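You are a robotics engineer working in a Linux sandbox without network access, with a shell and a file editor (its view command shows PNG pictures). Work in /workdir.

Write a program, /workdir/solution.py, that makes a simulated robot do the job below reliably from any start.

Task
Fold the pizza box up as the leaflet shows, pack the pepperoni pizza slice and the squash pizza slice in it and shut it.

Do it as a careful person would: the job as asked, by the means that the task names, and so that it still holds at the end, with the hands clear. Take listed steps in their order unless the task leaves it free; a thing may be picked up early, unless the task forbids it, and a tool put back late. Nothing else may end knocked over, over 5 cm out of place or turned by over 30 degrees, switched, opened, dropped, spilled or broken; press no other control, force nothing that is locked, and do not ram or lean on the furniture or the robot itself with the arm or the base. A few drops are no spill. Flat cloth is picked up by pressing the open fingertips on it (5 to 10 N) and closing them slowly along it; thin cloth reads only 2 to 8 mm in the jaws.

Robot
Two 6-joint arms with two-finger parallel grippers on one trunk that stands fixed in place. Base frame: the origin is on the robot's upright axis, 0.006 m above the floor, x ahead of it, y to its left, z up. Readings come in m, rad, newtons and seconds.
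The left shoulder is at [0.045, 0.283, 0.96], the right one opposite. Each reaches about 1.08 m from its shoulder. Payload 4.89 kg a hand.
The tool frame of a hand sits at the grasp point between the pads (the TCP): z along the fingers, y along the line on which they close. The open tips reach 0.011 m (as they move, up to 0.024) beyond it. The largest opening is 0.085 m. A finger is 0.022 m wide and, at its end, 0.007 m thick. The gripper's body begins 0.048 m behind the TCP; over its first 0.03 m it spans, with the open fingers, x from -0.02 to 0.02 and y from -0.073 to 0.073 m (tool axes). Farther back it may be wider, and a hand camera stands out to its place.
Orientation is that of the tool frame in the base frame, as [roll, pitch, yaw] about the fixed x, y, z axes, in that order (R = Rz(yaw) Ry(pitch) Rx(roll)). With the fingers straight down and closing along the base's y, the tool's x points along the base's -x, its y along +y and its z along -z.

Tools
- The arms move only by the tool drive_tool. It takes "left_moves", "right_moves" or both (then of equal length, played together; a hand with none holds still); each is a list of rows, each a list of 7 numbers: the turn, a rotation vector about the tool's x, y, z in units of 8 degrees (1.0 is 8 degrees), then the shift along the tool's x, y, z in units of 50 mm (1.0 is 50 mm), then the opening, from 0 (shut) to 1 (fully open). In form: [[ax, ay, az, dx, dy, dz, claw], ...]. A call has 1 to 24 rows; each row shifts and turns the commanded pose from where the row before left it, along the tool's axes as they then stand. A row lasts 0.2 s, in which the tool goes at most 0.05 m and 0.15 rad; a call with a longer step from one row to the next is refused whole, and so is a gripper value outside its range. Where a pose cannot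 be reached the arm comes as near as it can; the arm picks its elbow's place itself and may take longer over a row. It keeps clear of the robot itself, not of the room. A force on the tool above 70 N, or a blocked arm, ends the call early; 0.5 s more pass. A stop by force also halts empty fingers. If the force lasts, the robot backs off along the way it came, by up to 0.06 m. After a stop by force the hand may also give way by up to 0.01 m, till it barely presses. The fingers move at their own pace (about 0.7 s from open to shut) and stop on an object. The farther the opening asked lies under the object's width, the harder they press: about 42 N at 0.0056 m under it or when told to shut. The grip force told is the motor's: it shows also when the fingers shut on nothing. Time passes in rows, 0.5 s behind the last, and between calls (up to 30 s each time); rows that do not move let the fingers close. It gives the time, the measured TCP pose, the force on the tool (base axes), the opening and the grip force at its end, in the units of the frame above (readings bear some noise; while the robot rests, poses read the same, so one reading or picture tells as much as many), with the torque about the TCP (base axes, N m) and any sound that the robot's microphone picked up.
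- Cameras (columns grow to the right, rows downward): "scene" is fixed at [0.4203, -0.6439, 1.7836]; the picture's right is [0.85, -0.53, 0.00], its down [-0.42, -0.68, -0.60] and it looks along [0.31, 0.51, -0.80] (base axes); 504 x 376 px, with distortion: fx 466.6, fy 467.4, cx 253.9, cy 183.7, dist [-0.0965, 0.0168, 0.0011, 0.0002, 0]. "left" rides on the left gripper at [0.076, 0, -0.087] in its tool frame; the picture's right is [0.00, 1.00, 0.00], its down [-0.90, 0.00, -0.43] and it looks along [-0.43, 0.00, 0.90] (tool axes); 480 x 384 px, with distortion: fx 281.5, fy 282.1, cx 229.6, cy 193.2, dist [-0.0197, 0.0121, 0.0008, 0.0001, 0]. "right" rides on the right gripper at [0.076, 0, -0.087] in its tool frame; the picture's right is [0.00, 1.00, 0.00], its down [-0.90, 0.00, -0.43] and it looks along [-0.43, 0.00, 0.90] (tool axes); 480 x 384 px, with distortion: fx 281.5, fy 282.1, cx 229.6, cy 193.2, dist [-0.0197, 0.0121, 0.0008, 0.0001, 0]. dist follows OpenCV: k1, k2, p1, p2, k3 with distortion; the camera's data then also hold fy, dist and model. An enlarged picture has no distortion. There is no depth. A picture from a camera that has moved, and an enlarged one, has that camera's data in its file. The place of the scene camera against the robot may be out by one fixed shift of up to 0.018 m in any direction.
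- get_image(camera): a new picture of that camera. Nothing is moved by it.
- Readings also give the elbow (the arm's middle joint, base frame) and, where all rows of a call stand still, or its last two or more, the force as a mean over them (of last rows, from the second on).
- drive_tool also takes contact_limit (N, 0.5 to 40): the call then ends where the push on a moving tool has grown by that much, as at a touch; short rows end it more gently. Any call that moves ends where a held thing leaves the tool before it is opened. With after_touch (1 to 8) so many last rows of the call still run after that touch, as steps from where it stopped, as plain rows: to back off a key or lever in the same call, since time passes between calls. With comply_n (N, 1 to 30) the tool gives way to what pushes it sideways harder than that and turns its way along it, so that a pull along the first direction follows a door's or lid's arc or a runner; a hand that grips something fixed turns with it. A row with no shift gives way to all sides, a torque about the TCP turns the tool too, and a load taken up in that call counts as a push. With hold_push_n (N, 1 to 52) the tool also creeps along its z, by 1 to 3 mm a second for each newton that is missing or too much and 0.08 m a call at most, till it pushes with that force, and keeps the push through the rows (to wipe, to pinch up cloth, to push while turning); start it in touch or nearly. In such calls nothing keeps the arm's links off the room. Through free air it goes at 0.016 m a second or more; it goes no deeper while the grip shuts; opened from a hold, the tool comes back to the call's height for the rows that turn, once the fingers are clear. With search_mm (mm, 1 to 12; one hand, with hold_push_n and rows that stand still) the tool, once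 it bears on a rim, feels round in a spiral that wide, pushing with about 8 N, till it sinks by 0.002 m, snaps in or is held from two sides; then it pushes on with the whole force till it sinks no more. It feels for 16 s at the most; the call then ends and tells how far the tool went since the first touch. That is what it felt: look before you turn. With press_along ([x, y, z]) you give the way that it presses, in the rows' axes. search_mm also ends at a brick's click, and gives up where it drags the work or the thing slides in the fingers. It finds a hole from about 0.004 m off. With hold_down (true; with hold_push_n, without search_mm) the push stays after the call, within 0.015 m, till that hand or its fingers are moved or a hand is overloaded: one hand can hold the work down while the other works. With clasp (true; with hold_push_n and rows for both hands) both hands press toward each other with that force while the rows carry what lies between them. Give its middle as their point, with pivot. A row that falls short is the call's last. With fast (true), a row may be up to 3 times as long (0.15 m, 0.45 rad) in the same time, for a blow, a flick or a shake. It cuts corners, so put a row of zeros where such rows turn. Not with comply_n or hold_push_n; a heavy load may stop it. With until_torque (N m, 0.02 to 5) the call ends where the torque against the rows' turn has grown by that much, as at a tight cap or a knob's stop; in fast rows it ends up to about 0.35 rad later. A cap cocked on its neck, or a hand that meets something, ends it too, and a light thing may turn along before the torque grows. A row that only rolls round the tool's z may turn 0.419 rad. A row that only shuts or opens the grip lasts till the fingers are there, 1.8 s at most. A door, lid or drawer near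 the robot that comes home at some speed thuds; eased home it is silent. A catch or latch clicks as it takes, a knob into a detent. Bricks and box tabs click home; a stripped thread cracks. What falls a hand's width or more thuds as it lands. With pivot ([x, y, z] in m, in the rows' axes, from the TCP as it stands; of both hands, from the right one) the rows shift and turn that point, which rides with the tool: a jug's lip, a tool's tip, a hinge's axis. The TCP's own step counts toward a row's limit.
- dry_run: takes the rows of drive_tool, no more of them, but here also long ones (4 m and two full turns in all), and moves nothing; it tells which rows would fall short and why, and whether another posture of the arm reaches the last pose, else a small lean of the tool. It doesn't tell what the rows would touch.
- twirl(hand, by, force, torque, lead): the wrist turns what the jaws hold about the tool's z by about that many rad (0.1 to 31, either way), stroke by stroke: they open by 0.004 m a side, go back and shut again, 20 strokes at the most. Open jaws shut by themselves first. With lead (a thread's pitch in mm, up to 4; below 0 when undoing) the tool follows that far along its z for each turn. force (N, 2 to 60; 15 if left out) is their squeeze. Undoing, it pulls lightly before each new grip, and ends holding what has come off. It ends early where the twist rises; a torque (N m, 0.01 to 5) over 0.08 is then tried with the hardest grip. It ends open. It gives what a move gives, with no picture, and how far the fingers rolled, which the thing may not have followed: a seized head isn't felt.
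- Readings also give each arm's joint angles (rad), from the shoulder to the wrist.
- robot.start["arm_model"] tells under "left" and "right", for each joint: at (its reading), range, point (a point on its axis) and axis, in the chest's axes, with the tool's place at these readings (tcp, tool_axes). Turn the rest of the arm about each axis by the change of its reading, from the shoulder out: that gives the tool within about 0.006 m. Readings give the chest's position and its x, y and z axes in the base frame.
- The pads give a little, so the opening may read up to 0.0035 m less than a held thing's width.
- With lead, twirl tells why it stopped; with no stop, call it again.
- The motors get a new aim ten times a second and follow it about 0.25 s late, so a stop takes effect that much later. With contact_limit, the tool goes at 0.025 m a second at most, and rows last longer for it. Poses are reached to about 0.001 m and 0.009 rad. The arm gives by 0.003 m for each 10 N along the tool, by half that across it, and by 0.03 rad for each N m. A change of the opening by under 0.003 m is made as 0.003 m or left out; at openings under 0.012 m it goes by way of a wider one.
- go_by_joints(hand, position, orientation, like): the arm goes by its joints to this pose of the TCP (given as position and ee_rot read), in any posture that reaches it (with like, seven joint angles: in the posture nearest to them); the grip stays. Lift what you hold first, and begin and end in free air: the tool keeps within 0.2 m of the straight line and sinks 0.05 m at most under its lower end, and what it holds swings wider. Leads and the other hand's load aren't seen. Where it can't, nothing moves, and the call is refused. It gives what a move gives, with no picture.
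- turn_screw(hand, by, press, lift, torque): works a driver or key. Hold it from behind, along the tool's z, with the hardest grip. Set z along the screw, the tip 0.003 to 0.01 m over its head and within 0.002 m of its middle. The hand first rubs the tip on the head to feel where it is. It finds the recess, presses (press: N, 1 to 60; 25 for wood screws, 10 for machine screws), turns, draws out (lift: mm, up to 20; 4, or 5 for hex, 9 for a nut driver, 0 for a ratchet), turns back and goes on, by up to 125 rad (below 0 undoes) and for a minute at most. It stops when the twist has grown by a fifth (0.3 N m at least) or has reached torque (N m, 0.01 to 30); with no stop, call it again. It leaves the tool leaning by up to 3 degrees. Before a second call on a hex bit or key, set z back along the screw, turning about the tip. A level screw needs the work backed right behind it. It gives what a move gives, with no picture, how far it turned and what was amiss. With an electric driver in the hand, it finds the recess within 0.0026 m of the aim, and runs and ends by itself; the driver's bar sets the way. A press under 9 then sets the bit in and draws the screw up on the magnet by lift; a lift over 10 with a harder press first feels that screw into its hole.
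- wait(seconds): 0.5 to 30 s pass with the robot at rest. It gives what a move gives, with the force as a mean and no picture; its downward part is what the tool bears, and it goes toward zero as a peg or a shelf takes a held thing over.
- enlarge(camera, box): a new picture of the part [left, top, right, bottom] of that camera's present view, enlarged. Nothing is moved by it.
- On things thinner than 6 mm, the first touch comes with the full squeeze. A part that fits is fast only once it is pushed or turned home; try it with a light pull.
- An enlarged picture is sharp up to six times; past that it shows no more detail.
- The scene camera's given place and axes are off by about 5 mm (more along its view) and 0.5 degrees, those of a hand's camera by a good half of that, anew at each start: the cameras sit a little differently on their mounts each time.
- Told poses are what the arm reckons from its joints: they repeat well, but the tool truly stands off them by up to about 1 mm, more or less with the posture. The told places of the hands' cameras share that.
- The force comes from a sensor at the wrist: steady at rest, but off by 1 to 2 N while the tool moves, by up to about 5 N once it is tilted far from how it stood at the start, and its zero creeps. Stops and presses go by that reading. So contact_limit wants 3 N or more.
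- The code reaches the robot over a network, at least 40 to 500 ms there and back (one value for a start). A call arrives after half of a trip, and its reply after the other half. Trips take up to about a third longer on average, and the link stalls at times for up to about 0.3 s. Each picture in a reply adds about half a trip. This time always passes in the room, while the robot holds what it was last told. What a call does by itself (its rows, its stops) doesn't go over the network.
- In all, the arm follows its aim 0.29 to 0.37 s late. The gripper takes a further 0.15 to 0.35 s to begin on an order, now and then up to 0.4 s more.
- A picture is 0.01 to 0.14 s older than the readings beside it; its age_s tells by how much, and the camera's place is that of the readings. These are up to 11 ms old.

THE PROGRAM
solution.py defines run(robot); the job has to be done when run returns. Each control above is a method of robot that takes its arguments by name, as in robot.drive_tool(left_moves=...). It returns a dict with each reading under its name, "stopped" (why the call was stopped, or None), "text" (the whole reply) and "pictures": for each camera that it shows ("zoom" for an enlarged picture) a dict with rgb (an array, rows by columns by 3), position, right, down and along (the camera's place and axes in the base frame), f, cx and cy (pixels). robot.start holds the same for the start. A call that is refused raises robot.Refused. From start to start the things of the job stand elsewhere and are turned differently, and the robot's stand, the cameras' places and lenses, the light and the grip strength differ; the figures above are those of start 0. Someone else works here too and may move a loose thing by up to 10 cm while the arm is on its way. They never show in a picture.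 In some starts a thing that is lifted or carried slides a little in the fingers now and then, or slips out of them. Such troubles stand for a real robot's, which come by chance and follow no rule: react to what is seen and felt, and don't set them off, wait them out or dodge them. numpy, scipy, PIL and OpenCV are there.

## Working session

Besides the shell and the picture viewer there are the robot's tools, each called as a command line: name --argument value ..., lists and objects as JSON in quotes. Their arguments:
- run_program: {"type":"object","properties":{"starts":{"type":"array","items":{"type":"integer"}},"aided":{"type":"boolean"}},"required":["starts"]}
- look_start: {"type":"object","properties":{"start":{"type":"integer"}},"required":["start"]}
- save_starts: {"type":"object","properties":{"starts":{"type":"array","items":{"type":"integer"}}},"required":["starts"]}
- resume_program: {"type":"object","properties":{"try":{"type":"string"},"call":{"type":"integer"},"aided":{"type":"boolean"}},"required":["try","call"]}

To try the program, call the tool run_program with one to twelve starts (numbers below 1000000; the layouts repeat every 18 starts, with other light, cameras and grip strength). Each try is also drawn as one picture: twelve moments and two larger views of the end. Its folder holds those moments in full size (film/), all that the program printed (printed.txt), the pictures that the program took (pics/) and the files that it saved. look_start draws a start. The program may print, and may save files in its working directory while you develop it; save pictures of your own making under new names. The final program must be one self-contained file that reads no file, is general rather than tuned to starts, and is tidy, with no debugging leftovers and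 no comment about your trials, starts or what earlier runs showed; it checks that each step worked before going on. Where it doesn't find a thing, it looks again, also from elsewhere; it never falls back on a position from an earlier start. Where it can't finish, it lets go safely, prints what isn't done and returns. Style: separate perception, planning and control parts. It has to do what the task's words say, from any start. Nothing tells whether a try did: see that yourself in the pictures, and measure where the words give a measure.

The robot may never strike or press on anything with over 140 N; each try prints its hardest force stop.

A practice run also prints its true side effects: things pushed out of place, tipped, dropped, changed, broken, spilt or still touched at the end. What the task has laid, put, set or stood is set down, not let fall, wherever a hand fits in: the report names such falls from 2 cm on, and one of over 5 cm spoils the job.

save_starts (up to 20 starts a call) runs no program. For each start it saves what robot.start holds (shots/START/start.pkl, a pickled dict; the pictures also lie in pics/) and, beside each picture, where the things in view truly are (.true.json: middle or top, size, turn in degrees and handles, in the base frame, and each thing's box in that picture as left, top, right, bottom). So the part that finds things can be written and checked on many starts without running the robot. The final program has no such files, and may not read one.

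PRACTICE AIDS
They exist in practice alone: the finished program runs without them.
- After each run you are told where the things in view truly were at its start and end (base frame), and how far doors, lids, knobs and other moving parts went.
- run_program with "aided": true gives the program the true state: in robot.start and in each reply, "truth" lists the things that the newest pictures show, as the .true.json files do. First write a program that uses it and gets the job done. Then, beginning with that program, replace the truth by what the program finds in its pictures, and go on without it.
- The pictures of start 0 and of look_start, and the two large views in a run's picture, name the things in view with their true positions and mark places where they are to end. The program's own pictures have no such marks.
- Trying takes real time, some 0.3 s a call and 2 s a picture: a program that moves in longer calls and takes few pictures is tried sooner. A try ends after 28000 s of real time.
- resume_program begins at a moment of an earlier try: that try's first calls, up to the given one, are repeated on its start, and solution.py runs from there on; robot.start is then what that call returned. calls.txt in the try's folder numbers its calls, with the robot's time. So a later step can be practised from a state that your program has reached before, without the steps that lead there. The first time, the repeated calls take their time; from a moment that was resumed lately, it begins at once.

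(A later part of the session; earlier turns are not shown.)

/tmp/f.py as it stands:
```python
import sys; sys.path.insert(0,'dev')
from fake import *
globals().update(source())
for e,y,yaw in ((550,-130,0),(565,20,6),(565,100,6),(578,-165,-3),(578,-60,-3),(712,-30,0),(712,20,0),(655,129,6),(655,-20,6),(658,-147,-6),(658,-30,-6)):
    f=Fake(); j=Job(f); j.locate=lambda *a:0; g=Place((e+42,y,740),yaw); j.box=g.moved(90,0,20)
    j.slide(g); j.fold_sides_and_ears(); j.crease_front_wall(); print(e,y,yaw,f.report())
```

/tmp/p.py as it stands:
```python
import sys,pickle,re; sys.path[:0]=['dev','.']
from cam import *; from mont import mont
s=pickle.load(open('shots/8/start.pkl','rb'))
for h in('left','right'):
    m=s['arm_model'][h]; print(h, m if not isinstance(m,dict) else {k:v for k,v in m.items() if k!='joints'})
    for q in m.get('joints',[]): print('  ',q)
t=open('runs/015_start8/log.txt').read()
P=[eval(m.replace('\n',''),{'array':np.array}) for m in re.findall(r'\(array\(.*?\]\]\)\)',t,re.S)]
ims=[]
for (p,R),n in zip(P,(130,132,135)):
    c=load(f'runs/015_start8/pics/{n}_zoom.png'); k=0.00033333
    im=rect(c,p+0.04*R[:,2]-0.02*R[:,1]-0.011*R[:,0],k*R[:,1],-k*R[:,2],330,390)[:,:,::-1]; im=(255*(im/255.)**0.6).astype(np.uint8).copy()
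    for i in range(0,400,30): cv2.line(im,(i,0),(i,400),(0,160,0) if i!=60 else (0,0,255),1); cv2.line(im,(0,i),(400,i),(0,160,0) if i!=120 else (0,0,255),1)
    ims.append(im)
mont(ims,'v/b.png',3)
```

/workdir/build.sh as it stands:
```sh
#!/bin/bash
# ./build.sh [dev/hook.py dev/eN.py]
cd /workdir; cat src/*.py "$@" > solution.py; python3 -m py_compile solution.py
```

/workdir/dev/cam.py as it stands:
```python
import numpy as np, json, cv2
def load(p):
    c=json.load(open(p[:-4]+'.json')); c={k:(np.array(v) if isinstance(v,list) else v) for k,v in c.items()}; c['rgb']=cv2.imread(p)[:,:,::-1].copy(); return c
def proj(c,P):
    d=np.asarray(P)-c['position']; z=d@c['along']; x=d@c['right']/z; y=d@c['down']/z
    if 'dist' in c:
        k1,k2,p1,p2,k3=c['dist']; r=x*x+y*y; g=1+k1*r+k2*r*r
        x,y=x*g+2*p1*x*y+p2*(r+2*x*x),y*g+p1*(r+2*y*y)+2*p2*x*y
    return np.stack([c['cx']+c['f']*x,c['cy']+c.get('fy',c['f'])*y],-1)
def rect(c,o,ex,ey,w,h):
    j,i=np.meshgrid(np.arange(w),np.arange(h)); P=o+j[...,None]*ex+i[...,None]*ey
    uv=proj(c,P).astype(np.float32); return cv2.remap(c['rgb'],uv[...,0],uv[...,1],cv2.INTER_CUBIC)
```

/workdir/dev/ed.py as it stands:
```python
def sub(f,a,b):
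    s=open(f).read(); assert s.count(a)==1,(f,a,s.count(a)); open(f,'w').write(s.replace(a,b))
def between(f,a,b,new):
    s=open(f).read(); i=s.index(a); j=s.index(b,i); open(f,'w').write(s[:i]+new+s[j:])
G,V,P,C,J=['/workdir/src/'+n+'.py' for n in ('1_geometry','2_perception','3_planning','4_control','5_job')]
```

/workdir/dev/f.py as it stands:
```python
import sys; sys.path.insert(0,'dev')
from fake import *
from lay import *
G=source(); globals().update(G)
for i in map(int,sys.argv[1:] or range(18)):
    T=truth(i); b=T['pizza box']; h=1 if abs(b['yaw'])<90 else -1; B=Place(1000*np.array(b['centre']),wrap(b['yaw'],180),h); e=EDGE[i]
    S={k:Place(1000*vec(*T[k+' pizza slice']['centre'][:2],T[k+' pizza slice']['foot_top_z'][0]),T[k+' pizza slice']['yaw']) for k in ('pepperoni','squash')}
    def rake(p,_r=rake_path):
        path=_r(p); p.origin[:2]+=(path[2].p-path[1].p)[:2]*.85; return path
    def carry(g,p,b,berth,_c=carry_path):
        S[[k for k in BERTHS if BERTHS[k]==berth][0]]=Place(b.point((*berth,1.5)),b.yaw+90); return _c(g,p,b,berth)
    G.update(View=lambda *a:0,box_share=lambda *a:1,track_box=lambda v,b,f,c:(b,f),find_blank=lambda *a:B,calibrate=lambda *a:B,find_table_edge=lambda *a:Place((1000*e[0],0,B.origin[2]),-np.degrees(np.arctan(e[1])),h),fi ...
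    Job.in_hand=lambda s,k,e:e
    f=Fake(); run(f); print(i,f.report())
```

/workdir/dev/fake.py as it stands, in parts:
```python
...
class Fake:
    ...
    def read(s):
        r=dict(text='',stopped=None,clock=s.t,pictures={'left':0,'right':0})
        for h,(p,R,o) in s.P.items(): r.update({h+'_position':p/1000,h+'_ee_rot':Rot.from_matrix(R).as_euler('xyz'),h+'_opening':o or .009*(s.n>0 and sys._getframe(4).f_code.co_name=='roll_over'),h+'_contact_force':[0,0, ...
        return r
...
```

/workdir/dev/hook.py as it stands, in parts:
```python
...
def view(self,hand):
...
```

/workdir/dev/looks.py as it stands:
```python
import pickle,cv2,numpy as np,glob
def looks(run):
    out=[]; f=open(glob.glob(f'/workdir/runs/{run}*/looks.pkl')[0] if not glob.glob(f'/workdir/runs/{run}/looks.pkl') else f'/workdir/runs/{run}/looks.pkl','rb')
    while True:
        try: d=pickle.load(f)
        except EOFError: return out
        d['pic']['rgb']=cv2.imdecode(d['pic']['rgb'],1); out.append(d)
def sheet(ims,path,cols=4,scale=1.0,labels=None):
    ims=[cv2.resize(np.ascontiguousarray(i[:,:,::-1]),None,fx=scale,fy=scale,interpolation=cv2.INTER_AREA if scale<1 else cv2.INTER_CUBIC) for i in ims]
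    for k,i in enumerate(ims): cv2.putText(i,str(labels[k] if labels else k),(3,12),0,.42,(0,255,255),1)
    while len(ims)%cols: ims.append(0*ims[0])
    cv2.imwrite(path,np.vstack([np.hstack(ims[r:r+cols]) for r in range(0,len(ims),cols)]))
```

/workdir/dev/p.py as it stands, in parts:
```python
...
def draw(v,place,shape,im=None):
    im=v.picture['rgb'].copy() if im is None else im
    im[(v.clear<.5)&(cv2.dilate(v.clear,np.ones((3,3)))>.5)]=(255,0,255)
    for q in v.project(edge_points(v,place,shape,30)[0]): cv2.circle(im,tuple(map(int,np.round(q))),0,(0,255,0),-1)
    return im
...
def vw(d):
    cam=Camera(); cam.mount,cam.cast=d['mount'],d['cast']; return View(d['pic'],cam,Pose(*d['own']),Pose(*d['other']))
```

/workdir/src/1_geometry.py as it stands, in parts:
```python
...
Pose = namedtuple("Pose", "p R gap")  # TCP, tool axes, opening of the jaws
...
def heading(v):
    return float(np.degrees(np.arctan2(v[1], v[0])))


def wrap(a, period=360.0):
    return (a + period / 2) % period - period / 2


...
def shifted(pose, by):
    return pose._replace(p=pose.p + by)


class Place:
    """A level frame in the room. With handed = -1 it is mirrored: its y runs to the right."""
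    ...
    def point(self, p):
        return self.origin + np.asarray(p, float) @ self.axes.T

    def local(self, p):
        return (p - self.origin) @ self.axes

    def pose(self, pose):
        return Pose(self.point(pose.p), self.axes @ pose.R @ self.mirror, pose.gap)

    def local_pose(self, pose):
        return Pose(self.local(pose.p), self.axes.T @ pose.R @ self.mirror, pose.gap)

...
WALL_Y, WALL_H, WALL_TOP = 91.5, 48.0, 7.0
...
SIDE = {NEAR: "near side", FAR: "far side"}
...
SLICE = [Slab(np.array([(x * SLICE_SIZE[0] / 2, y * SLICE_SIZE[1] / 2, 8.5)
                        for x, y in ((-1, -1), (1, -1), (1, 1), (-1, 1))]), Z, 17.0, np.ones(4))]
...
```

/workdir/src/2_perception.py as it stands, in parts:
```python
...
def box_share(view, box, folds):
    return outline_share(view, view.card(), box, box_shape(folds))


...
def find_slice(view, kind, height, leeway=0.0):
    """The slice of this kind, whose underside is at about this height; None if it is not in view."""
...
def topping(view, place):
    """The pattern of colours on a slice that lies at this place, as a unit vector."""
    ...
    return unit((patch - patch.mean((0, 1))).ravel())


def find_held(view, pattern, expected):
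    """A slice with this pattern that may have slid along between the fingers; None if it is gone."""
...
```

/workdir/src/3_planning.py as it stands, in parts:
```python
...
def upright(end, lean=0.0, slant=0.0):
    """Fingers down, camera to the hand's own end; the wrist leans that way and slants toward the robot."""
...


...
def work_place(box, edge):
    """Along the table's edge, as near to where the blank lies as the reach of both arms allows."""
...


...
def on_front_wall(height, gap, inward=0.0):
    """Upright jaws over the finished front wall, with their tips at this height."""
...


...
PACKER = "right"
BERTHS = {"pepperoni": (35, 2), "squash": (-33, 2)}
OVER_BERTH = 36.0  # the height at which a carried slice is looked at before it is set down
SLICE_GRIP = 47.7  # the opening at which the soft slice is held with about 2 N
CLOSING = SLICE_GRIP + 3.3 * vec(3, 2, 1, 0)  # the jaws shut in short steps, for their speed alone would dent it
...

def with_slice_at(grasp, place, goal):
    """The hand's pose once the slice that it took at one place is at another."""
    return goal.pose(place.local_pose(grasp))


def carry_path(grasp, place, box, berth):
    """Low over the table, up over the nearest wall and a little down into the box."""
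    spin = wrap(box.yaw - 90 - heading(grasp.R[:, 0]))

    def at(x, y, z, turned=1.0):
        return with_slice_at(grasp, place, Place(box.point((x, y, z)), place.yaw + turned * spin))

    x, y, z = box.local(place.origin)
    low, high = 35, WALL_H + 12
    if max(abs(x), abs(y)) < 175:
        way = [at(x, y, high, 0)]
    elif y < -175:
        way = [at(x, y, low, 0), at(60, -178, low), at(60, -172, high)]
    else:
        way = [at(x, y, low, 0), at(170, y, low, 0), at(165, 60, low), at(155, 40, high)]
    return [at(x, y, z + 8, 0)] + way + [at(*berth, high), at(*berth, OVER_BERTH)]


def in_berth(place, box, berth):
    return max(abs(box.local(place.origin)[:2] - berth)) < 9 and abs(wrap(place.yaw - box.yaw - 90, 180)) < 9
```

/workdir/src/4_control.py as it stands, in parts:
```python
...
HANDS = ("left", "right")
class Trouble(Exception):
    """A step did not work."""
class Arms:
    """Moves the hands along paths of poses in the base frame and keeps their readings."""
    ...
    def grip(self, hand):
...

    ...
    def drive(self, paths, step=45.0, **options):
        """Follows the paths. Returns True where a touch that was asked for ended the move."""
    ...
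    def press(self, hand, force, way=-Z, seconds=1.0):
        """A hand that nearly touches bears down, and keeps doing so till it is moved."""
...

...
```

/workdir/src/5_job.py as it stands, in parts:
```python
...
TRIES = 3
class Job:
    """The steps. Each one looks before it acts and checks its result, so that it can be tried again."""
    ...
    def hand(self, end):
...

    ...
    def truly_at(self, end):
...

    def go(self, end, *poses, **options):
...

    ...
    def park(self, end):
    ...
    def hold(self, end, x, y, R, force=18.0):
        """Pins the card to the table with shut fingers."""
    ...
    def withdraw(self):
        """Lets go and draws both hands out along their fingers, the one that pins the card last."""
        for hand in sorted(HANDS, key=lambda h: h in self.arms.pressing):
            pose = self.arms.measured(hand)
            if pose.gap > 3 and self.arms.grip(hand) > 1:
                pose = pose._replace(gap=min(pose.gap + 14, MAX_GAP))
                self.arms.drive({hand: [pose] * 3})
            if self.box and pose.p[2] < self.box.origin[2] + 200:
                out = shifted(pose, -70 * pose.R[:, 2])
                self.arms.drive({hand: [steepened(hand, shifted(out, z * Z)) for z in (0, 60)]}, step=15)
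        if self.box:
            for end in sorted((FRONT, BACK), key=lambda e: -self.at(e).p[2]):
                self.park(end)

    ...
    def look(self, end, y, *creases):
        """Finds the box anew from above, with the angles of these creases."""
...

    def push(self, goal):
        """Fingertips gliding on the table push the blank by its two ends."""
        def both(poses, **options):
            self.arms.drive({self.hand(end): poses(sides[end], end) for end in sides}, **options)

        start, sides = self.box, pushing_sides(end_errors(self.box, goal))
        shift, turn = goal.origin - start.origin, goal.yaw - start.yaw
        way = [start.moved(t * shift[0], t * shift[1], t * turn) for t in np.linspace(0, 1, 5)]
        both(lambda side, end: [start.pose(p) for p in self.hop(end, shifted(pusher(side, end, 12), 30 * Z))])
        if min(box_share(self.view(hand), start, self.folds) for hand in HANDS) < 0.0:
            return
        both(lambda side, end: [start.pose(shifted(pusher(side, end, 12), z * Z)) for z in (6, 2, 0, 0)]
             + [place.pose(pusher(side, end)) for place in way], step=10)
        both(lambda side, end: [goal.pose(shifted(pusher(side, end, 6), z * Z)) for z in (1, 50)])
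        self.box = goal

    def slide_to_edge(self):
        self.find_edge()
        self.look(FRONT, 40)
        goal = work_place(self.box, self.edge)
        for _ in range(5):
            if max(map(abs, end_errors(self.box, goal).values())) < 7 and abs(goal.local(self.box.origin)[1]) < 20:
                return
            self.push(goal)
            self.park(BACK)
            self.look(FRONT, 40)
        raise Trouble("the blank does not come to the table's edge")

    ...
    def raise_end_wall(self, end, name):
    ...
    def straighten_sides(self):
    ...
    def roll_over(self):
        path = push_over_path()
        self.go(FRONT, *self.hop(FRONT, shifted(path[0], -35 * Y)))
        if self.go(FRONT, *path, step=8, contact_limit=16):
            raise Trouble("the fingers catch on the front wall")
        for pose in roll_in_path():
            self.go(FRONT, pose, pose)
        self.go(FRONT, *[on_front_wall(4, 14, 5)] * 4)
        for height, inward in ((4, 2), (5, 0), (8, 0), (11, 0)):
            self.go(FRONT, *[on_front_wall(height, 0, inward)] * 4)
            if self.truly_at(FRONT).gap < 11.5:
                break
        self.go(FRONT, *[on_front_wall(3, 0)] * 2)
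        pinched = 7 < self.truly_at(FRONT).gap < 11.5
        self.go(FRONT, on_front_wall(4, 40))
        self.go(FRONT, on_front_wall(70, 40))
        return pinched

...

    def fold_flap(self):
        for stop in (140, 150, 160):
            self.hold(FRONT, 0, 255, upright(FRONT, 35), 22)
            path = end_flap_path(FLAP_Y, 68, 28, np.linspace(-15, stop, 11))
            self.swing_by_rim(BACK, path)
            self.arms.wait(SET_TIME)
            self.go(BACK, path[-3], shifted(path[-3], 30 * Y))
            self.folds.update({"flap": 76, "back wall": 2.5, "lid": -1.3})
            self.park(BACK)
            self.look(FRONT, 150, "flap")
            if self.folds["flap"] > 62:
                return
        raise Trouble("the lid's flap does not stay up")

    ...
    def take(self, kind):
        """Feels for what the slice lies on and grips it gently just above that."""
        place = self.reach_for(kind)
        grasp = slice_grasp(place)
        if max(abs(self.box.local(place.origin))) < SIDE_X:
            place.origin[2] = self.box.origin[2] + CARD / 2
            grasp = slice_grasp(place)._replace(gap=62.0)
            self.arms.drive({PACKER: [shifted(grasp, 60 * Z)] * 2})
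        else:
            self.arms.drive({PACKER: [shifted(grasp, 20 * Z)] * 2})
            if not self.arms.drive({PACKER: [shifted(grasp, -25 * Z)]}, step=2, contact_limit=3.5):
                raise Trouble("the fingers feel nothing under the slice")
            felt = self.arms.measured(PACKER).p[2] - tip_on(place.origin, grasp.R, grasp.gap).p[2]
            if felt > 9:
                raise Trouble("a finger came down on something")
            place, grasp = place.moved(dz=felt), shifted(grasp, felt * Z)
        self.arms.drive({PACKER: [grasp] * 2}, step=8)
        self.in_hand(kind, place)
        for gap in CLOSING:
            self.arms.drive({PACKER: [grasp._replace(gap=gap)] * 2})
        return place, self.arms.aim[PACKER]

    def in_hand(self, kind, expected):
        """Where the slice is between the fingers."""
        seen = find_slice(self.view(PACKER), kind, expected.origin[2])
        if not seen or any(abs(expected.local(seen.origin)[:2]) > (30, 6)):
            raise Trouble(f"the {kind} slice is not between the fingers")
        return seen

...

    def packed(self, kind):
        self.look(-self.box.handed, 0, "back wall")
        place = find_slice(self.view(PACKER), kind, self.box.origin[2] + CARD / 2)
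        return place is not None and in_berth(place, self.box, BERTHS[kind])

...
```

View /workdir/v/a.png

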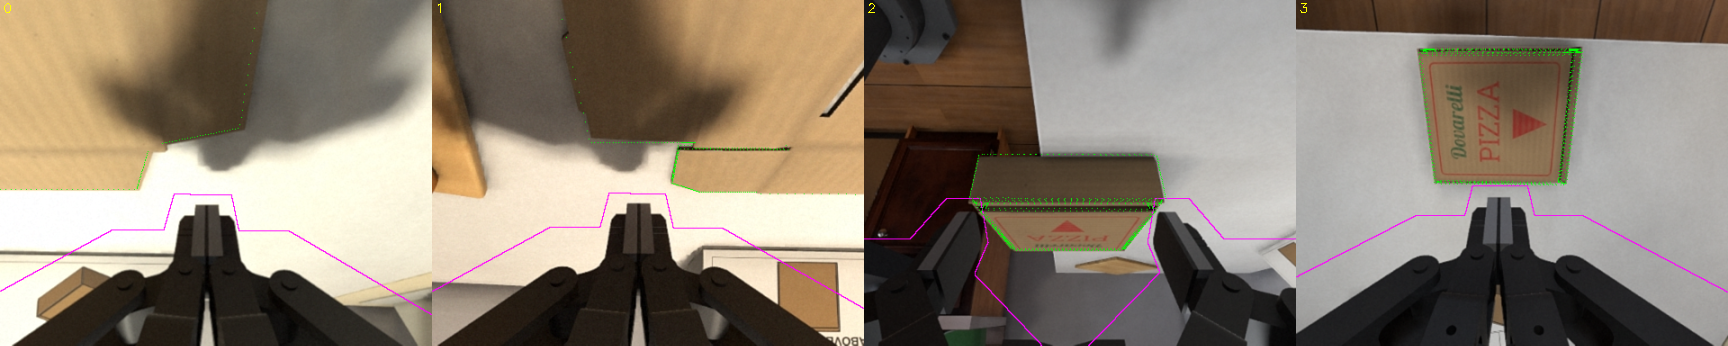

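```bash
cd /workdir && python3 - <<'P'
import sys; sys.path.insert(0,'dev')
from ed import *
between(J,"        self.go(FRONT, *[on_front_wall(4, 14, 5)] * 4)\n","    def fold_flap",'''
    def pinch_wall(self):
        """Squeezes the doubled wall shut; the jaws draw upward meanwhile, which helps the tabs over the base."""
        for _ in range(TRIES):
            self.go(FRONT, *[on_front_wall(4, 14, 5)] * 4)
            for height in range(4, 22, 3):
                self.go(FRONT, *[on_front_wall(height, 0, 1)] * 4)
                if 7 < self.truly_at(FRONT).gap < 11.5:
                    self.go(FRONT, *[on_front_wall(height, 30)] * 4, on_front_wall(70, 30))
                    return
            self.go(FRONT, *[on_front_wall(19, 32, 8)] * 4, on_front_wall(4, 32, 8), step=6)
        raise Trouble("the inner wall does not come down")

    def seat_tabs(self):
        """Presses on top of the doubled wall till both tabs have clicked into their slots."""
        for x in (0, 45, -25):
            self.go(FRONT, *[shifted(on_front_wall(z, 0), x * X) for z in (70, 70, 70, 58, 53)])
            self.arms.press(self.hand(FRONT), 32, seconds=1.4)
            if self.arms.clicks >= 2:
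                return
        raise Trouble("the tabs do not click into their slots")

    def fold_front_wall(self):
        self.hold(BACK, 0, 20, upright(BACK, 35))
        self.look(FRONT, -95, "front wall")
        if self.folds["front wall"] < 35:
            self.raise_end_wall(FRONT, "front wall")
        self.straighten_sides()
        if min(self.folds["front wall"], self.folds["inner wall"]) < 80:
            self.roll_over()
            self.pinch_wall()
        self.folds.update(dict.fromkeys(("front wall", "wall top", "inner wall", *SIDE.values()), 90))
        self.seat_tabs()
        self.park(FRONT)
        self.look(BACK, 60, "front wall")
        if self.folds["front wall"] < 80:
            raise Trouble("the front wall springs open")

''')
between(J,"    def in_hand(","    def packed",'''    def carry(self, kind, place, pattern):
        end = -self.box.handed
        path, goal = carry_path(self.arms.aim[PACKER], place, self.box, BERTHS[kind])
        self.arms.drive({PACKER: path[:1]}, step=4)
        self.arms.drive({PACKER: path[1:]}, step=22)
        held = find_held(self.view(PACKER), pattern, goal)
        if held is None or self.arms.grip(PACKER) < 0.6:
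            raise Trouble(f"the {kind} slice has slipped from the fingers")
        over = self.box.local_pose(shifted(path[-1], goal.origin - held.origin))
        self.go(end, over, shifted(over, (1 - OVER_BERTH) * Z), step=5)
        self.go(end, *[self.at(end)._replace(gap=CLOSING[0])] * 3)
        self.go(end, shifted(self.at(end), 60 * Z), step=15)

''')
sub(J,'''        self.in_hand(kind, place)
        for gap in CLOSING:
            self.arms.drive({PACKER: [grasp._replace(gap=gap)] * 2})
        return place, self.arms.aim[PACKER]
''','''        view = self.view(PACKER)
        seen = find_slice(view, kind, place.origin[2])
        if not seen or np.linalg.norm(seen.origin - place.origin) > 12:
            raise Trouble(f"the {kind} slice is not between the fingers")
        for gap in CLOSING:
            self.arms.drive({PACKER: [grasp._replace(gap=gap)]})
        return place, topping(view, place)
''')
between(P,"def with_slice_at","def in_berth",'''def carry_path(grasp, place, box, berth):
    """Low over the table, up over the nearest wall and a little down into the box; also where the slice then is."""
    x, y, z = box.local(place.origin)
    low, high = 35, WALL_H + 16
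    if max(abs(x), abs(y)) < 175:
        way = [(x, y, high, 0)]
    elif y < -175:
        way = [(x, y, low, 0), (60, -178, low, 1), (60, -172, high, 1)]
    else:
        way = [(x, y, low, 0), (170, y, low, 0), (165, 60, low, 1), (155, 40, high, 1)]
    spin = wrap(box.yaw - 90 - heading(grasp.R[:, 0]))
    places = [Place(box.point(point), place.yaw + turned * spin)
              for *point, turned in [(x, y, z + 8, 0), *way, (*berth, high, 1), (*berth, OVER_BERTH, 1)]]
    return [there.pose(place.local_pose(grasp)) for there in places], places[-1]


''')
s=open(P).read(); open(P,'w').write(s[:s.index("def in_berth")]+'''def in_berth(place, box, berth):
    """Whether a slice leaves room for the other one and for the lid's flap and wings."""
    x, y = box.local(place.origin)[:2] - berth
    return abs(x) < 9 and -10 < y < 22 and abs(wrap(place.yaw - box.yaw - 90, 180)) < 9
''')
sub(P,'(35, 2), "squash": (-33, 2)','(35, 4), "squash": (-33, 4)')
sub(J,'''    def push(self, goal):
        """Fingertips gliding on the table push the blank by its two ends."""''','''    def push(self, goal, wary):
        """Fingertips gliding on the table push the blank by its two ends; if wary, only where it is still there."""''')
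sub(J,"if min(box_share(self.view(hand), start, self.folds) for hand in HANDS) < 0.0:","if wary and min(box_share(self.view(hand), start, self.folds) for hand in HANDS) < 0.4:")
sub(J,'''        goal = work_place(self.box, self.edge)
        for _ in range(5):''','''        goal, wary = work_place(self.box, self.edge), True
        for _ in range(8):''')
sub(J,'''            self.push(goal)
            self.park(BACK)
            self.look(FRONT, 40)
''','''            before = self.box
            self.push(goal, wary)
            self.park(BACK)
            self.look(FRONT, 40)
            wary = np.linalg.norm(self.box.origin - before.origin) > 10
''')
sub(J,'''        """Lets go and draws both hands out along their fingers, the one that pins the card last."""
''','''        """Sets a held slice down, lets go and draws both hands out, the one that pins the card last."""
        if self.arms.aim[PACKER].gap == SLICE_GRIP and self.arms.grip(PACKER) > 0.6:
            self.arms.drive({PACKER: [shifted(self.arms.aim[PACKER], -80 * Z)]}, step=2, contact_limit=3)
''')
sub(J,"pose.gap > 3 and self.arms.grip(hand) > 1:","pose.gap > 3 and self.arms.grip(hand) > 0.6:")
sub('dev/f.py',"    Job.in_hand=lambda s,k,e:e","    G.update(topping=lambda *a:0,find_held=lambda v,p,e:e); Arms.grip=lambda s,h:2")
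P
python3 dev/f.py | awk 'NF>2' | head -30; ./build.sh dev/hook.py
```

```text
Gave up because the inner wall does not come down. Not done: roll the 
Gave up because the inner wall does not come down. Not done: roll the 
1 521s fold_side/fold_long_flap:reach=2.8
Gave up because the inner wall does not come down. Not done: roll the 
Gave up because the inner wall does not come down. Not done: roll the 
Gave up because the inner wall does not come down. Not done: roll the 
Gave up because the inner wall does not come down. Not done: roll the 
Gave up because the inner wall does not come down. Not done: roll the 
Gave up because the inner wall does not come down. Not done: roll the 
Gave up because the inner wall does not come down. Not done: roll the 
Gave up because the inner wall does not come down. Not done: roll the 
Gave up because the inner wall does not come down. Not done: roll the 
Gave up because the inner wall does not come down. Not done: roll the 
Gave up because the inner wall does not come down. Not done: roll the 
Gave up because the inner wall does not come down. Not done: roll the 
Gave up because the inner wall does not come down. Not done: roll the 
Gave up because the inner wall does not come down. Not done: roll the 
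Gave up because the inner wall does not come down. Not done: roll the 
Gave up because the inner wall does not come down. Not done: roll the 
```

run_program --starts '[24,3,4,5,7]' --aided true

```text
start 24: the program ran to its end; ended at 671 s after 266 calls; force stops 0; side effects: none; picture: runs/043_start24/film.png
truly, at the start (base frame, m): pizza box middle [0.752, 0.1, 0.751], turned -1.0 degrees; pepperoni pizza slice middle [0.839, -0.316, 0.77], turned 46.0 degrees; pizza box inside top [0.752, 0.102, 0.753], turned -1.0 degrees; squash pizza slice middle [0.771, -0.242, 0.77], turned 39.0 degrees; pizza box left side middle [0.641, 0.102, 0.751], turned to 0.0 degrees (shut 90.0, open 0.0); pizza box left back ear middle [0.643, 0.217, 0.751], turned to 0.0 degrees (shut 90.0, open 0.0); pizza box left front ear middle [0.64, -0.016, 0.751], turned to -0.0 degrees (shut 90.0, open 0.0); pizza box back wall middle [0.753, 0.216, 0.751], turned to -0.0 degrees (shut 90.0, open 0.0); pizza box front wall middle [0.75, -0.015, 0.751], turned to -0.0 degrees (shut 90.0, open 0.0); pizza box left lid wing middle [0.654, 0.331, 0.751], turned to 0.0 degrees (shut 90.0, open 0.0); pizza box wall top middle [0.75, -0.043, 0.751], turned to -0.0 degrees (shut 90.0, open 0.0); pizza box inner wall middle [0.749, -0.07, 0.751], turned to 0.0 degrees (shut 90.0, open 0.0); pizza box lid middle [0.755, 0.327, 0.751], turned to 0.0 degrees (shut 90.0, open 0.0); pizza box right side middle [0.862, 0.099, 0.751], turned to 0.0 degrees (shut 90.0, open 0.0); pizza box right back ear middle [0.864, 0.214, 0.751], turned to 0.0 degrees (shut 90.0, open 0.0); pizza box right front ear middle [0.861, -0.019, 0.751], turned to -0.0 degrees (shut 90.0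, open 0.0)
truly, at the end (base frame, m): pizza box middle [0.683, 0.083, 0.751], turned 0.0 degrees; pizza box inside top [0.683, 0.085, 0.753], turned 0.0 degrees; pizza box lid middle [0.683, 0.09, 0.8], turned to 91.8 degrees (shut 90.0, open 0.0); pizza box wall top middle [0.683, -0.005, 0.799], turned to 92.8 degrees (shut 90.0, open 0.0); pizza box left lid wing middle [0.602, 0.086, 0.782], turned to 92.9 degrees (shut 90.0, open 0.0); pizza box lid flap middle [0.683, 0.003, 0.782], turned to 87.7 degrees (shut 90.0, open 0.0); pizza box right lid wing middle [0.763, 0.088, 0.782], turned to 94.4 degrees (shut 90.0, open 0.0); pizza box left side middle [0.597, 0.083, 0.776], turned to 91.6 degrees (shut 90.0, open 0.0); pizza box inner wall middle [0.683, -0.001, 0.775], turned to 86.3 degrees (shut 90.0, open 0.0); pizza box front wall middle [0.683, -0.008, 0.776], turned to 89.4 degrees (shut 90.0, open 0.0); pizza box right side middle [0.769, 0.084, 0.776], turned to 91.4 degrees (shut 90.0, open 0.0); pizza box back wall middle [0.682, 0.176, 0.776], turned to 87.5 degrees (shut 90.0, open 0.0); pizza box left back ear middle [0.623, 0.17, 0.775], turned to 92.2 degrees (shut 90.0, open 0.0); pizza box right back ear middle [0.741, 0.171, 0.775], turned to 92.1 degrees (shut 90.0, open 0.0)
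truly, parts that move: pizza box left side turns from 90 (shut) to 0 (open) degrees: 0 at the start, 0 to 158.8 on the way, 91.6 at the end; pizza box left back ear turns from 90 (shut) to 0 (open) degrees: 0 at the start, -71.9 to 169.4 on the way, 92.2 at the end; pizza box left front ear turns from 90 (shut) to 0 (open) degrees: -0 at the start, -71.9 to 147.6 on the way, 89.6 at the end; pizza box back wall turns from 90 (shut) to 0 (open) degrees: -0 at the start, -0 to 90.8 on the way, 87.5 at the end; pizza box front wall turns from 90 (shut) to 0 (open) degrees: -0 at the start, -0 to 90.6 on the way, 89.4 at the end; pizza box left lid wing turns from 90 (shut) to 0 (open) degrees: 0 at the start, 0 to 158.5 on the way, 92.9 at the end; pizza box wall top turns from 90 (shut) to 0 (open) degrees: -0 at the start, -3.7 to 97.7 on the way, 92.8 at the end; pizza box inner wall turns from 90 (shut) to 0 (open) degrees: 0 at the start, -3 to 109.7 on the way, 86.3 at the end
The box is folded, packed and shut.

start 3: the program ran to its end; ended at 614 s after 260 calls; force stops 0; side effects: none; picture: runs/043_start3/film.png
truly, at the start (base frame, m): pizza box middle [0.782, -0.147, 0.739], turned -16.0 degrees; pepperoni pizza slice middle [0.764, -0.524, 0.757], turned -103.0 degrees; pizza box inside top [0.782, -0.145, 0.74], turned -16.0 degrees; squash pizza slice middle [0.86, -0.552, 0.757], turned -110.0 degrees; pizza box left side middle [0.675, -0.117, 0.739], turned to 0.0 degrees (shut 90.0, open 0.0); pizza box left back ear middle [0.706, -0.006, 0.739], turned to 0.0 degrees (shut 90.0, open 0.0); pizza box left front ear middle [0.644, -0.23, 0.739], turned to -0.0 degrees (shut 90.0, open 0.0); pizza box left lid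 wing middle [0.747, 0.101, 0.739], turned to 0.0 degrees (shut 90.0, open 0.0); pizza box back wall middle [0.813, -0.035, 0.739], turned to -0.0 degrees (shut 90.0, open 0.0); pizza box inner wall middle [0.736, -0.311, 0.739], turned to 0.0 degrees (shut 90.0, open 0.0); pizza box front wall middle [0.751, -0.258, 0.739], turned to -0.0 degrees (shut 90.0, open 0.0); pizza box lid middle [0.843, 0.071, 0.739], turned to 0.0 degrees (shut 90.0, open 0.0); pizza box wall top middle [0.743, -0.285, 0.739], turned to -0.0 degrees (shut 90.0, open 0.0)
truly, at the end (base frame, m): pizza box middle [0.738, -0.068, 0.739], turned -10.0 degrees; pizza box lid middle [0.739, -0.061, 0.789], turned to 91.2 degrees (shut 90.0, open 0.0); pizza box wall top middle [0.723, -0.156, 0.786], turned to 92.4 degrees (shut 90.0, open 0.0); pizza box lid flap middle [0.724, -0.147, 0.771], turned to 88.1 degrees (shut 90.0, open 0.0); pizza box left lid wing middle [0.659, -0.051, 0.77], turned to 95.5 degrees (shut 90.0, open 0.0); pizza box right lid wing middle [0.818, -0.079, 0.77], turned to 92.2 degrees (shut 90.0, open 0.0); pizza box left side middle [0.653, -0.054, 0.763], turned to 91.6 degrees (shut 90.0, open 0.0); pizza box inner wall middle [0.723, -0.152, 0.763], turned to 86.7 degrees (shut 90.0, open 0.0); pizza box front wall middle [0.722, -0.159, 0.763], turned to 89.4 degrees (shut 90.0, open 0.0); pizza box right side middle [0.822, -0.083, 0.763], turned to 91.5 degrees (shut 90.0, open 0.0); pizza box back wall middle [0.753, 0.023, 0.763], turned to 87.3 degrees (shut 90.0, open 0.0); pizza box left back ear middle [0.694, 0.028, 0.762], turned to 90.5 degrees (shut 90.0, open 0.0); pizza box right back ear middle [0.81, 0.008, 0.762], turned to 90.9 degrees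 (shut 90.0, open 0.0); pizza box leaflet middle [1.122, -0.067, 0.87], turned -98.0 degrees
truly, parts that move: pizza box left side turns from 90 (shut) to 0 (open) degrees: 0 at the start, 0 to 158.5 on the way, 91.6 at the end; pizza box left back ear turns from 90 (shut) to 0 (open) degrees: 0 at the start, -70.8 to 160.6 on the way, 90.5 at the end; pizza box left front ear turns from 90 (shut) to 0 (open) degrees: -0 at the start, -70.9 to 145 on the way, 89.6 at the end; pizza box left lid wing turns from 90 (shut) to 0 (open) degrees: 0 at the start, 0 to 162.3 on the way, 95.5 at the end; pizza box back wall turns from 90 (shut) to 0 (open) degrees: -0 at the start, -0 to 90.7 on the way, 87.3 at the end; pizza box inner wall turns from 90 (shut) to 0 (open) degrees: 0 at the start, -2.9 to 108.9 on the way, 86.7 at the end; pizza box front wall turns from 90 (shut) to 0 (open) degrees: -0 at the start, -0 to 90.5 on the way, 89.4 at the end; pizza box lid turns from 90 (shut) to 0 (open) degrees: 0 at the start, -30.1 to 92.8 on the way, 91.2 at the end
The box is folded, packed and shut.

start 4: the program ran to its end; ended at 682 s after 276 calls; force stops 0; side effects: none; picture: runs/043_start4/film.png
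truly, at the start (base frame, m): pizza box middle [0.779, -0.059, 0.734], turned -27.0 degrees; pepperoni pizza slice middle [0.869, -0.412, 0.752], turned -108.0 degrees; pizza box inside top [0.78, -0.057, 0.735], turned -27.0 degrees; squash pizza slice middle [0.962, -0.449, 0.752], turned -115.0 degrees; pizza box left side middle [0.681, -0.008, 0.734], turned to 0.0 degrees (shut 90.0, open 0.0); pizza box left back ear middle [0.734, 0.094, 0.734], turned to 0.0 degrees (shut 90.0, open 0.0); pizza box left front ear middle [0.627, -0.113, 0.734], turned to -0.0 degrees (shut 90.0, open 0.0); pizza box inner wall middle [0.702, -0.21, 0.734], turned to 0.0 degrees (shut 90.0, open 0.0); pizza box left lid wing middle [0.795, 0.191, 0.734], turned to 0.0 degrees (shut 90.0, open 0.0); pizza box wall top middle [0.714, -0.186, 0.734], turned to -0.0 degrees (shut 90.0, open 0.0); pizza box back wall middle [0.832, 0.044, 0.734], turned to -0.0 degrees (shut 90.0, open 0.0); pizza box front wall middle [0.727, -0.162, 0.734], turned to -0.0 degrees (shut 90.0, open 0.0)
truly, at the end (base frame, m): pizza box middle [0.738, -0.064, 0.734], turned -8.0 degrees; pizza box inside top [0.739, -0.062, 0.735], turned -8.0 degrees; pizza box lid middle [0.739, -0.057, 0.783], turned to 91.5 degrees (shut 90.0, open 0.0); pizza box wall top middle [0.727, -0.151, 0.781], turned to 92.5 degrees (shut 90.0, open 0.0); pizza box left lid wing middle [0.66, -0.05, 0.765], turned to 95.7 degrees (shut 90.0, open 0.0); pizza box lid flap middle [0.728, -0.143, 0.765], turned to 87.9 degrees (shut 90.0, open 0.0); pizza box right lid wing middle [0.819, -0.071, 0.765], turned to 94.7 degrees (shut 90.0, open 0.0); pizza box left side middle [0.653, -0.052, 0.758], turned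 to 91.6 degrees (shut 90.0, open 0.0); pizza box inner wall middle [0.727, -0.148, 0.758], turned to 86.7 degrees (shut 90.0, open 0.0); pizza box right side middle [0.824, -0.075, 0.758], turned to 91.5 degrees (shut 90.0, open 0.0); pizza box front wall middle [0.726, -0.155, 0.758], turned to 89.4 degrees (shut 90.0, open 0.0); pizza box back wall middle [0.751, 0.028, 0.758], turned to 87.4 degrees (shut 90.0, open 0.0); pizza box left back ear middle [0.692, 0.031, 0.757], turned to 92.0 degrees (shut 90.0, open 0.0); pizza box right back ear middle [0.808, 0.015, 0.757], turned to 91.8 degrees (shut 90.0, open 0.0)
truly, parts that move: pizza box left side turns from 90 (shut) to 0 (open) degrees: 0 at the start, 0 to 159.1 on the way, 91.6 at the end; pizza box left back ear turns from 90 (shut) to 0 (open) degrees: 0 at the start, -72.9 to 171.7 on the way, 92 at the end; pizza box left front ear turns from 90 (shut) to 0 (open) degrees: -0 at the start, -73 to 148 on the way, 89.6 at the end; pizza box inner wall turns from 90 (shut) to 0 (open) degrees: 0 at the start, -3.2 to 109 on the way, 86.7 at the end; pizza box left lid wing turns from 90 (shut) to 0 (open) degrees: 0 at the start, 0 to 162.5 on the way, 95.7 at the end; pizza box wall top turns from 90 (shut) to 0 (open) degrees: -0 at the start, -4.1 to 97.6 on the way, 92.5 at the end; pizza box back wall turns from 90 (shut) to 0 (open) degrees: -0 at the start, -0 to 90.9 on the way, 87.4 at the end; pizza box front wall turns from 90 (shut) to 0 (open) degrees: -0 at the start, -0 to 90.6 on the way, 89.4 at the end
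The box is folded, packed and shut.

start 5: the program ran to its end; ended at 632 s after 261 calls; force stops 0; side effects: none; picture: runs/043_start5/film.png
truly, at the start (base frame, m): pizza box middle [0.759, -0.118, 0.734], turned 3.0 degrees; pepperoni pizza slice middle [0.913, -0.395, 0.752], turned -154.0 degrees; pizza box inside top [0.759, -0.116, 0.736], turned 3.0 degrees; squash pizza slice middle [0.95, -0.488, 0.752], turned -161.0 degrees; pizza box left lid wing middle [0.646, 0.106, 0.734], turned to 0.0 degrees (shut 90.0, open 0.0); pizza box left back ear middle [0.643, -0.009, 0.734], turned to 0.0 degrees (shut 90.0, open 0.0); pizza box lid middle [0.747, 0.108, 0.734], turned to 0.0 degrees (shut 90.0, open 0.0); pizza box back wall middle [0.753, -0.002, 0.734], turned to -0.0 degrees (shut 90.0, open 0.0); pizza box lid flap middle [0.741, 0.214, 0.734], turned to 0.0 degrees (shut 90.0, open 0.0); pizza box left side middle [0.649, -0.124, 0.734], turned to 0.0 degrees (shut 90.0, open 0.0); pizza box right lid wing middle [0.847, 0.117, 0.734], turned to 0.0 degrees (shut 90.0, open 0.0); pizza box right back ear middle [0.863, 0.003, 0.734], turned to 0.0 degrees (shut 90.0, open 0.0); pizza box right side middle [0.87, -0.112, 0.734], turned to 0.0 degrees (shut 90.0, open 0.0); pizza box left front ear middle [0.655, -0.241, 0.734], turned to -0.0 degrees (shut 90.0, open 0.0); pizza box front wall middle [0.765, -0.233, 0.734], turned to -0.0 degrees (shut 90.0, open 0.0); pizza box wall top middle [0.767, -0.261, 0.734], turned to -0.0 degrees (shut 90.0, open 0.0)
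truly, at the end (base frame, m): pizza box middle [0.731, -0.071, 0.734], turned -8.0 degrees; pizza box lid middle [0.732, -0.064, 0.785], turned to 91.0 degrees (shut 90.0, open 0.0); pizza box wall top middle [0.719, -0.158, 0.782], turned to 92.8 degrees (shut 90.0, open 0.0); pizza box lid flap middle [0.72, -0.15, 0.768], turned to 88.3 degrees (shut 90.0, open 0.0); pizza box left lid wing middle [0.652, -0.056, 0.766], turned to 95.8 degrees (shut 90.0, open 0.0); pizza box right lid wing middle [0.812, -0.079, 0.766], turned to 92.2 degrees (shut 90.0, open 0.0); pizza box left side middle [0.646, -0.059, 0.758], turned to 91.6 degrees (shut 90.0, open 0.0); pizza box inner wall middle [0.719, -0.155, 0.758], turned to 86.3 degrees (shut 90.0, open 0.0); pizza box right side middle [0.816, -0.083, 0.758], turned to 91.5 degrees (shut 90.0, open 0.0); pizza box front wall middle [0.718, -0.162, 0.758], turned to 89.4 degrees (shut 90.0, open 0.0); pizza box back wall middle [0.744, 0.021, 0.758], turned to 87.3 degrees (shut 90.0, open 0.0); pizza box left back ear middle [0.685, 0.025, 0.757], turned to 90.4 degrees (shut 90.0, open 0.0); pizza box right back ear middle [0.802, 0.008, 0.757], turned to 90.8 degrees (shut 90.0, open 0.0)
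truly, parts that move: pizza box left lid wing turns from 90 (shut) to 0 (open) degrees: 0 at the start, 0 to 162.8 on the way, 95.8 at the end; pizza box left back ear turns from 90 (shut) to 0 (open) degrees: 0 at the start, -72.9 to 161.3 on the way, 90.4 at the end; pizza box lid turns from 90 (shut) to 0 (open) degrees: 0 at the start, -24.6 to 93.1 on the way, 91 at the end; pizza box back wall turns from 90 (shut) to 0 (open) degrees: -0 at the start, -0 to 90.7 on the way, 87.3 at the end; pizza box lid flap turns from 90 (shut) to 0 (open) degrees: 0 at the start, 0 to 135.3 on the way, 88.3 at the end; pizza box left side turns from 90 (shut) to 0 (open) degrees: 0 at the start, 0 to 159.1 on the way, 91.6 at the end; pizza box right lid wing turns from 90 (shut) to 0 (open) degrees: 0 at the start, 0 to 156.9 on the way, 92.2 at the end; pizza box right back ear turns from 90 (shut) to 0 (open) degrees: 0 at the start, -72.9 to 163.6 on the way, 90.8 at the end
The box is folded, packed and shut.

start 7: the program ran to its end; ended at 639 s after 258 calls; force stops 0; side effects: none; picture: runs/043_start7/film.png
truly, at the start (base frame, m): pizza box middle [0.744, -0.084, 0.75], turned 6.0 degrees; pepperoni pizza slice middle [0.945, -0.298, 0.768], turned 172.0 degrees; pizza box inside top [0.744, -0.082, 0.751], turned 6.0 degrees; squash pizza slice middle [0.925, -0.396, 0.768], turned 165.0 degrees; pizza box left lid wing middle [0.619, 0.134, 0.75], turned to 0.0 degrees (shut 90.0, open 0.0); pizza box left back ear middle [0.622, 0.019, 0.75], turned to 0.0 degrees (shut 90.0, open 0.0); pizza box lid middle [0.72, 0.141, 0.75], turned to 0.0 degrees (shut 90.0, open 0.0); pizza box back wall middle [0.732, 0.031, 0.75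], turned to -0.0 degrees (shut 90.0, open 0.0); pizza box lid flap middle [0.709, 0.247, 0.75], turned to 0.0 degrees (shut 90.0, open 0.0); pizza box left front ear middle [0.646, -0.212, 0.75], turned to -0.0 degrees (shut 90.0, open 0.0); pizza box left side middle [0.634, -0.096, 0.75], turned to 0.0 degrees (shut 90.0, open 0.0); pizza box inner wall middle [0.762, -0.253, 0.75], turned to 0.0 degrees (shut 90.0, open 0.0); pizza box wall top middle [0.759, -0.226, 0.75], turned to -0.0 degrees (shut 90.0, open 0.0); pizza box right lid wing middle [0.82, 0.155, 0.75], turned to 0.0 degrees (shut 90.0, open 0.0); pizza box front wall middle [0.756, -0.199, 0.75], turned to -0.0 degrees (shut 90.0, open 0.0); pizza box right back ear middle [0.841, 0.043, 0.75], turned to 0.0 degrees (shut 90.0, open 0.0)
truly, at the end (base frame, m): pizza box middle [0.712, -0.084, 0.75], turned -4.0 degrees; pizza box inside top [0.712, -0.082, 0.751], turned -4.0 degrees; pizza box lid middle [0.712, -0.077, 0.798], turned to 92.3 degrees (shut 90.0, open 0.0); pizza box wall top middle [0.705, -0.172, 0.798], turned to 93.4 degrees (shut 90.0, open 0.0); pizza box left lid wing middle [0.633, -0.074, 0.78], turned to 96.7 degrees (shut 90.0, open 0.0); pizza box lid flap middle [0.706, -0.164, 0.779], turned to 87.3 degrees (shut 90.0, open 0.0); pizza box right lid wing middle [0.792, -0.086, 0.78], turned to 96.5 degrees (shut 90.0, open 0.0); pizza box left side middle [0.626, -0.077, 0.774], turned to 91.5 degrees (shut 90.0, open 0.0); pizza box inner wall middle [0.705, -0.168, 0.774], turned to 85.8 degrees (shut 90.0, open 0.0); pizza box front wall middle [0.705, -0.176, 0.774], turned to 89.4 degrees (shut 90.0, open 0.0); pizza box right side middle [0.797, -0.091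, 0.774], turned to 91.5 degrees (shut 90.0, open 0.0); pizza box back wall middle [0.719, 0.008, 0.774], turned to 87.5 degrees (shut 90.0, open 0.0); pizza box left back ear middle [0.66, 0.008, 0.773], turned to 91.7 degrees (shut 90.0, open 0.0); pizza box right back ear middle [0.777, -0.001, 0.773], turned to 91.7 degrees (shut 90.0, open 0.0); pizza box leaflet middle [1.081, 0.003, 0.881], turned -94.0 degrees; serving board middle [0.935, -0.347, 0.753], turned 168.0 degrees
truly, parts that move: pizza box left lid wing turns from 90 (shut) to 0 (open) degrees: 0 at the start, 0 to 163.9 on the way, 96.7 at the end; pizza box left back ear turns from 90 (shut) to 0 (open) degrees: 0 at the start, -71.1 to 162.6 on the way, 91.7 at the end; pizza box lid turns from 90 (shut) to 0 (open) degrees: 0 at the start, -26.8 to 93.1 on the way, 92.3 at the end; pizza box back wall turns from 90 (shut) to 0 (open) degrees: -0 at the start, -0 to 90.7 on the way, 87.5 at the end; pizza box lid flap turns from 90 (shut) to 0 (open) degrees: 0 at the start, 0 to 134.3 on the way, 87.3 at the end; pizza box left front ear turns from 90 (shut) to 0 (open) degrees: -0 at the start, -71.2 to 147.5 on the way, 89.6 at the end; pizza box left side turns from 90 (shut) to 0 (open) degrees: 0 at the start, 0 to 158.5 on the way, 91.5 at the end; pizza box inner wall turns from 90 (shut) to 0 (open) degrees: 0 at the start, -3.8 to 107.7 on the way, 85.8 at the end
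The box is folded, packed and shut.
```

```bash
cd /workdir; python3 dev/sum.py 043
```

```text
043_start24 3:RS93,LS94 4:RB93,LB100 5:RF84,LF86 (click, click) 6:WT91 8:RW95,LW93 9:FL77 10:BW35,LD-13 (11:left-tool) 13:BW88,LD92,FL88 err [4.5, 3.0, 0.9]
043_start3 3:RS94,LS93 4:RB96,LB93 5:RF85,LF84 (click, click) 6:WT92 8:RW92,LW96 9:FL76 10:BW35,LD-14 13:BW87,LD90,FL87 err [2.1, 3.6, 0.3]
043_start4 3:RS94,LS94 4:RB94,LB102 5:RF85,LF86 (click, click) 6:WT92 8:RW95,LW96 9:FL75 10:BW34,LD-10 
   [12] TROUBLE the squash slice has slipped from the fingers (12:left-tool) 13:BW88,LD90,FL88 err [3.1, 2.7, 1.0]
043_start5 3:RS94,LS94 4:RB95,LB94 5:RF84,LF85 (click, click) 6:WT91 7:mv-7,3,-2 8:RW92,LW96 9:FL78 10:BW35,LD-10 13:BW87,LD90,FL88 err [1.8, 4.9, 0.3]
043_start7 3:RS95,LS94,mv6,-1,-2 4:RB97,LB95 5:RF86,LF85 (click, click) 6:WT92 7:mv-6,3,-1 8:RW97,LW97 9:FL78 10:BW35,LD-11 (11:left-tool) 13:BW88,LD92,FL88 err [2.0, 2.6, 0.3]
```

```bash
cd /workdir; sed -i "s/co_name=='roll_over'/co_name=='pinch_wall'/" dev/fake.py; cp -r src /tmp/src043; awk '/== 12/,/== 13/' runs/043_start4/log.txt | grep -v "look err" | cut -c1-130; for r in 24 3 4 5 7; do grep pinch_wall runs/043_start$r/log.txt | grep -o "grip.*" | cut -c6-15 | tr '\n' ' '; echo; done; ls v | head -40; ls pics | head
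```

```text
== 12 pack the squash slice call 218 t 561.3
228 take >>stopped in row 20 (right hand): the force on the tool changed by as much as was asked; the commanded pose now lies on t
234 take grip 48.3/2.1
235 carry squ[961,-449,759,-115,0] grip 48.3/1.6
236 carry squ[669,-139,806,-97,0] grip 48.0/1.7
237 carry squ[634,-46,778,-97,0] grip 48.3/1.9
TROUBLE the squash slice has slipped from the fingers
239 withdraw squ[634,-46,745,-97,0] grip 48.0/2.1 >>stopped in row 19 (right hand): the held thing left the tool; the commanded po
240 withdraw squ[636,-45,745,-97,0] grip 48.0/2.3 >>stopped in row 4 (right hand): the force on the tool changed by as much as was
241 withdraw pep[707,-55,745,-98,0]
== 13 shut the lid call 248 t 616.8
23.5/17.1 23.1/16.3 22.8/16.3 19.7/19.0 16.0/12.3 9.2/16.3 
19.2/22.9 9.1/34.6 
23.7/29.5 14.1/25.1 9.3/22.7 
23.6/18.4 23.2/17.8 22.4/20.4 17.2/15.2 9.2/18.2 
18.7/24.1 9.5/30.8 
036_start16.png
036_start17.png
036_start6.png
a.png
b.png
m0.png
m1.png
```

```bash
cd /workdir && cat > dev/h.py <<'P'
"""held-slice pattern check on recorded looks"""
exec(open('/workdir/dev/p.py').read())
ims=[]
for r in [g.split('/')[-1] for a in sys.argv[1:] for g in sorted(glob.glob(f'/workdir/runs/{a}*'))]:
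    out=[]
    for d in looks(r):
        if d['tag'] in('pack/take/in_hand','pack/take'):
            v=v0=vw(d); g=Pose(*d['own']); z=g.p[2]-24.5
            k,s=min(((k,s) for k in BERTHS if (s:=find_slice(v,k,z))),key=lambda a:np.linalg.norm(a[1].origin-g.p)); pat=topping(v,s); out.append(k[:3]); G0=Place(g.p,heading(g.R[:,0]))
        elif d['tag'].startswith('pack/carry'):
            v=vw(d); h=Pose(*d['own']); res=[]; H=Place(h.p,heading(h.R[:,0]))
            for fall in (0,35):
                e=Place(H.point(G0.local(s.origin))-fall*Z,s.yaw+H.yaw-G0.yaw)
                c,sl=max((pat@topping(v,Place(e.point(x*X),e.yaw)),x) for x in range(-30,31)); res.append(f'{c:.2f}@{sl}')
                if fall==0 and c<.8: ims+=[draw(v0,s,SLICE),draw(v,e,SLICE)]
            out.append('/'.join(res))
    print(r,*out)
if ims: sheet(ims[:8],'v/a.png',4,.8)
P
python3 dev/h.py 043
```

```text
043_start24 pep 0.85@0/0.48@24 squ 0.80@0/0.50@21
043_start3 pep 0.98@-1/0.48@30 squ 0.94@-1/0.61@17
043_start4 pep 0.77@-1/0.34@30 squ 0.65@0/0.43@12
043_start5 pep 0.94@0/0.44@23 squ 0.93@0/0.59@21
043_start7 pep 0.92@0/0.44@30 squ 0.85@0/0.65@19
```

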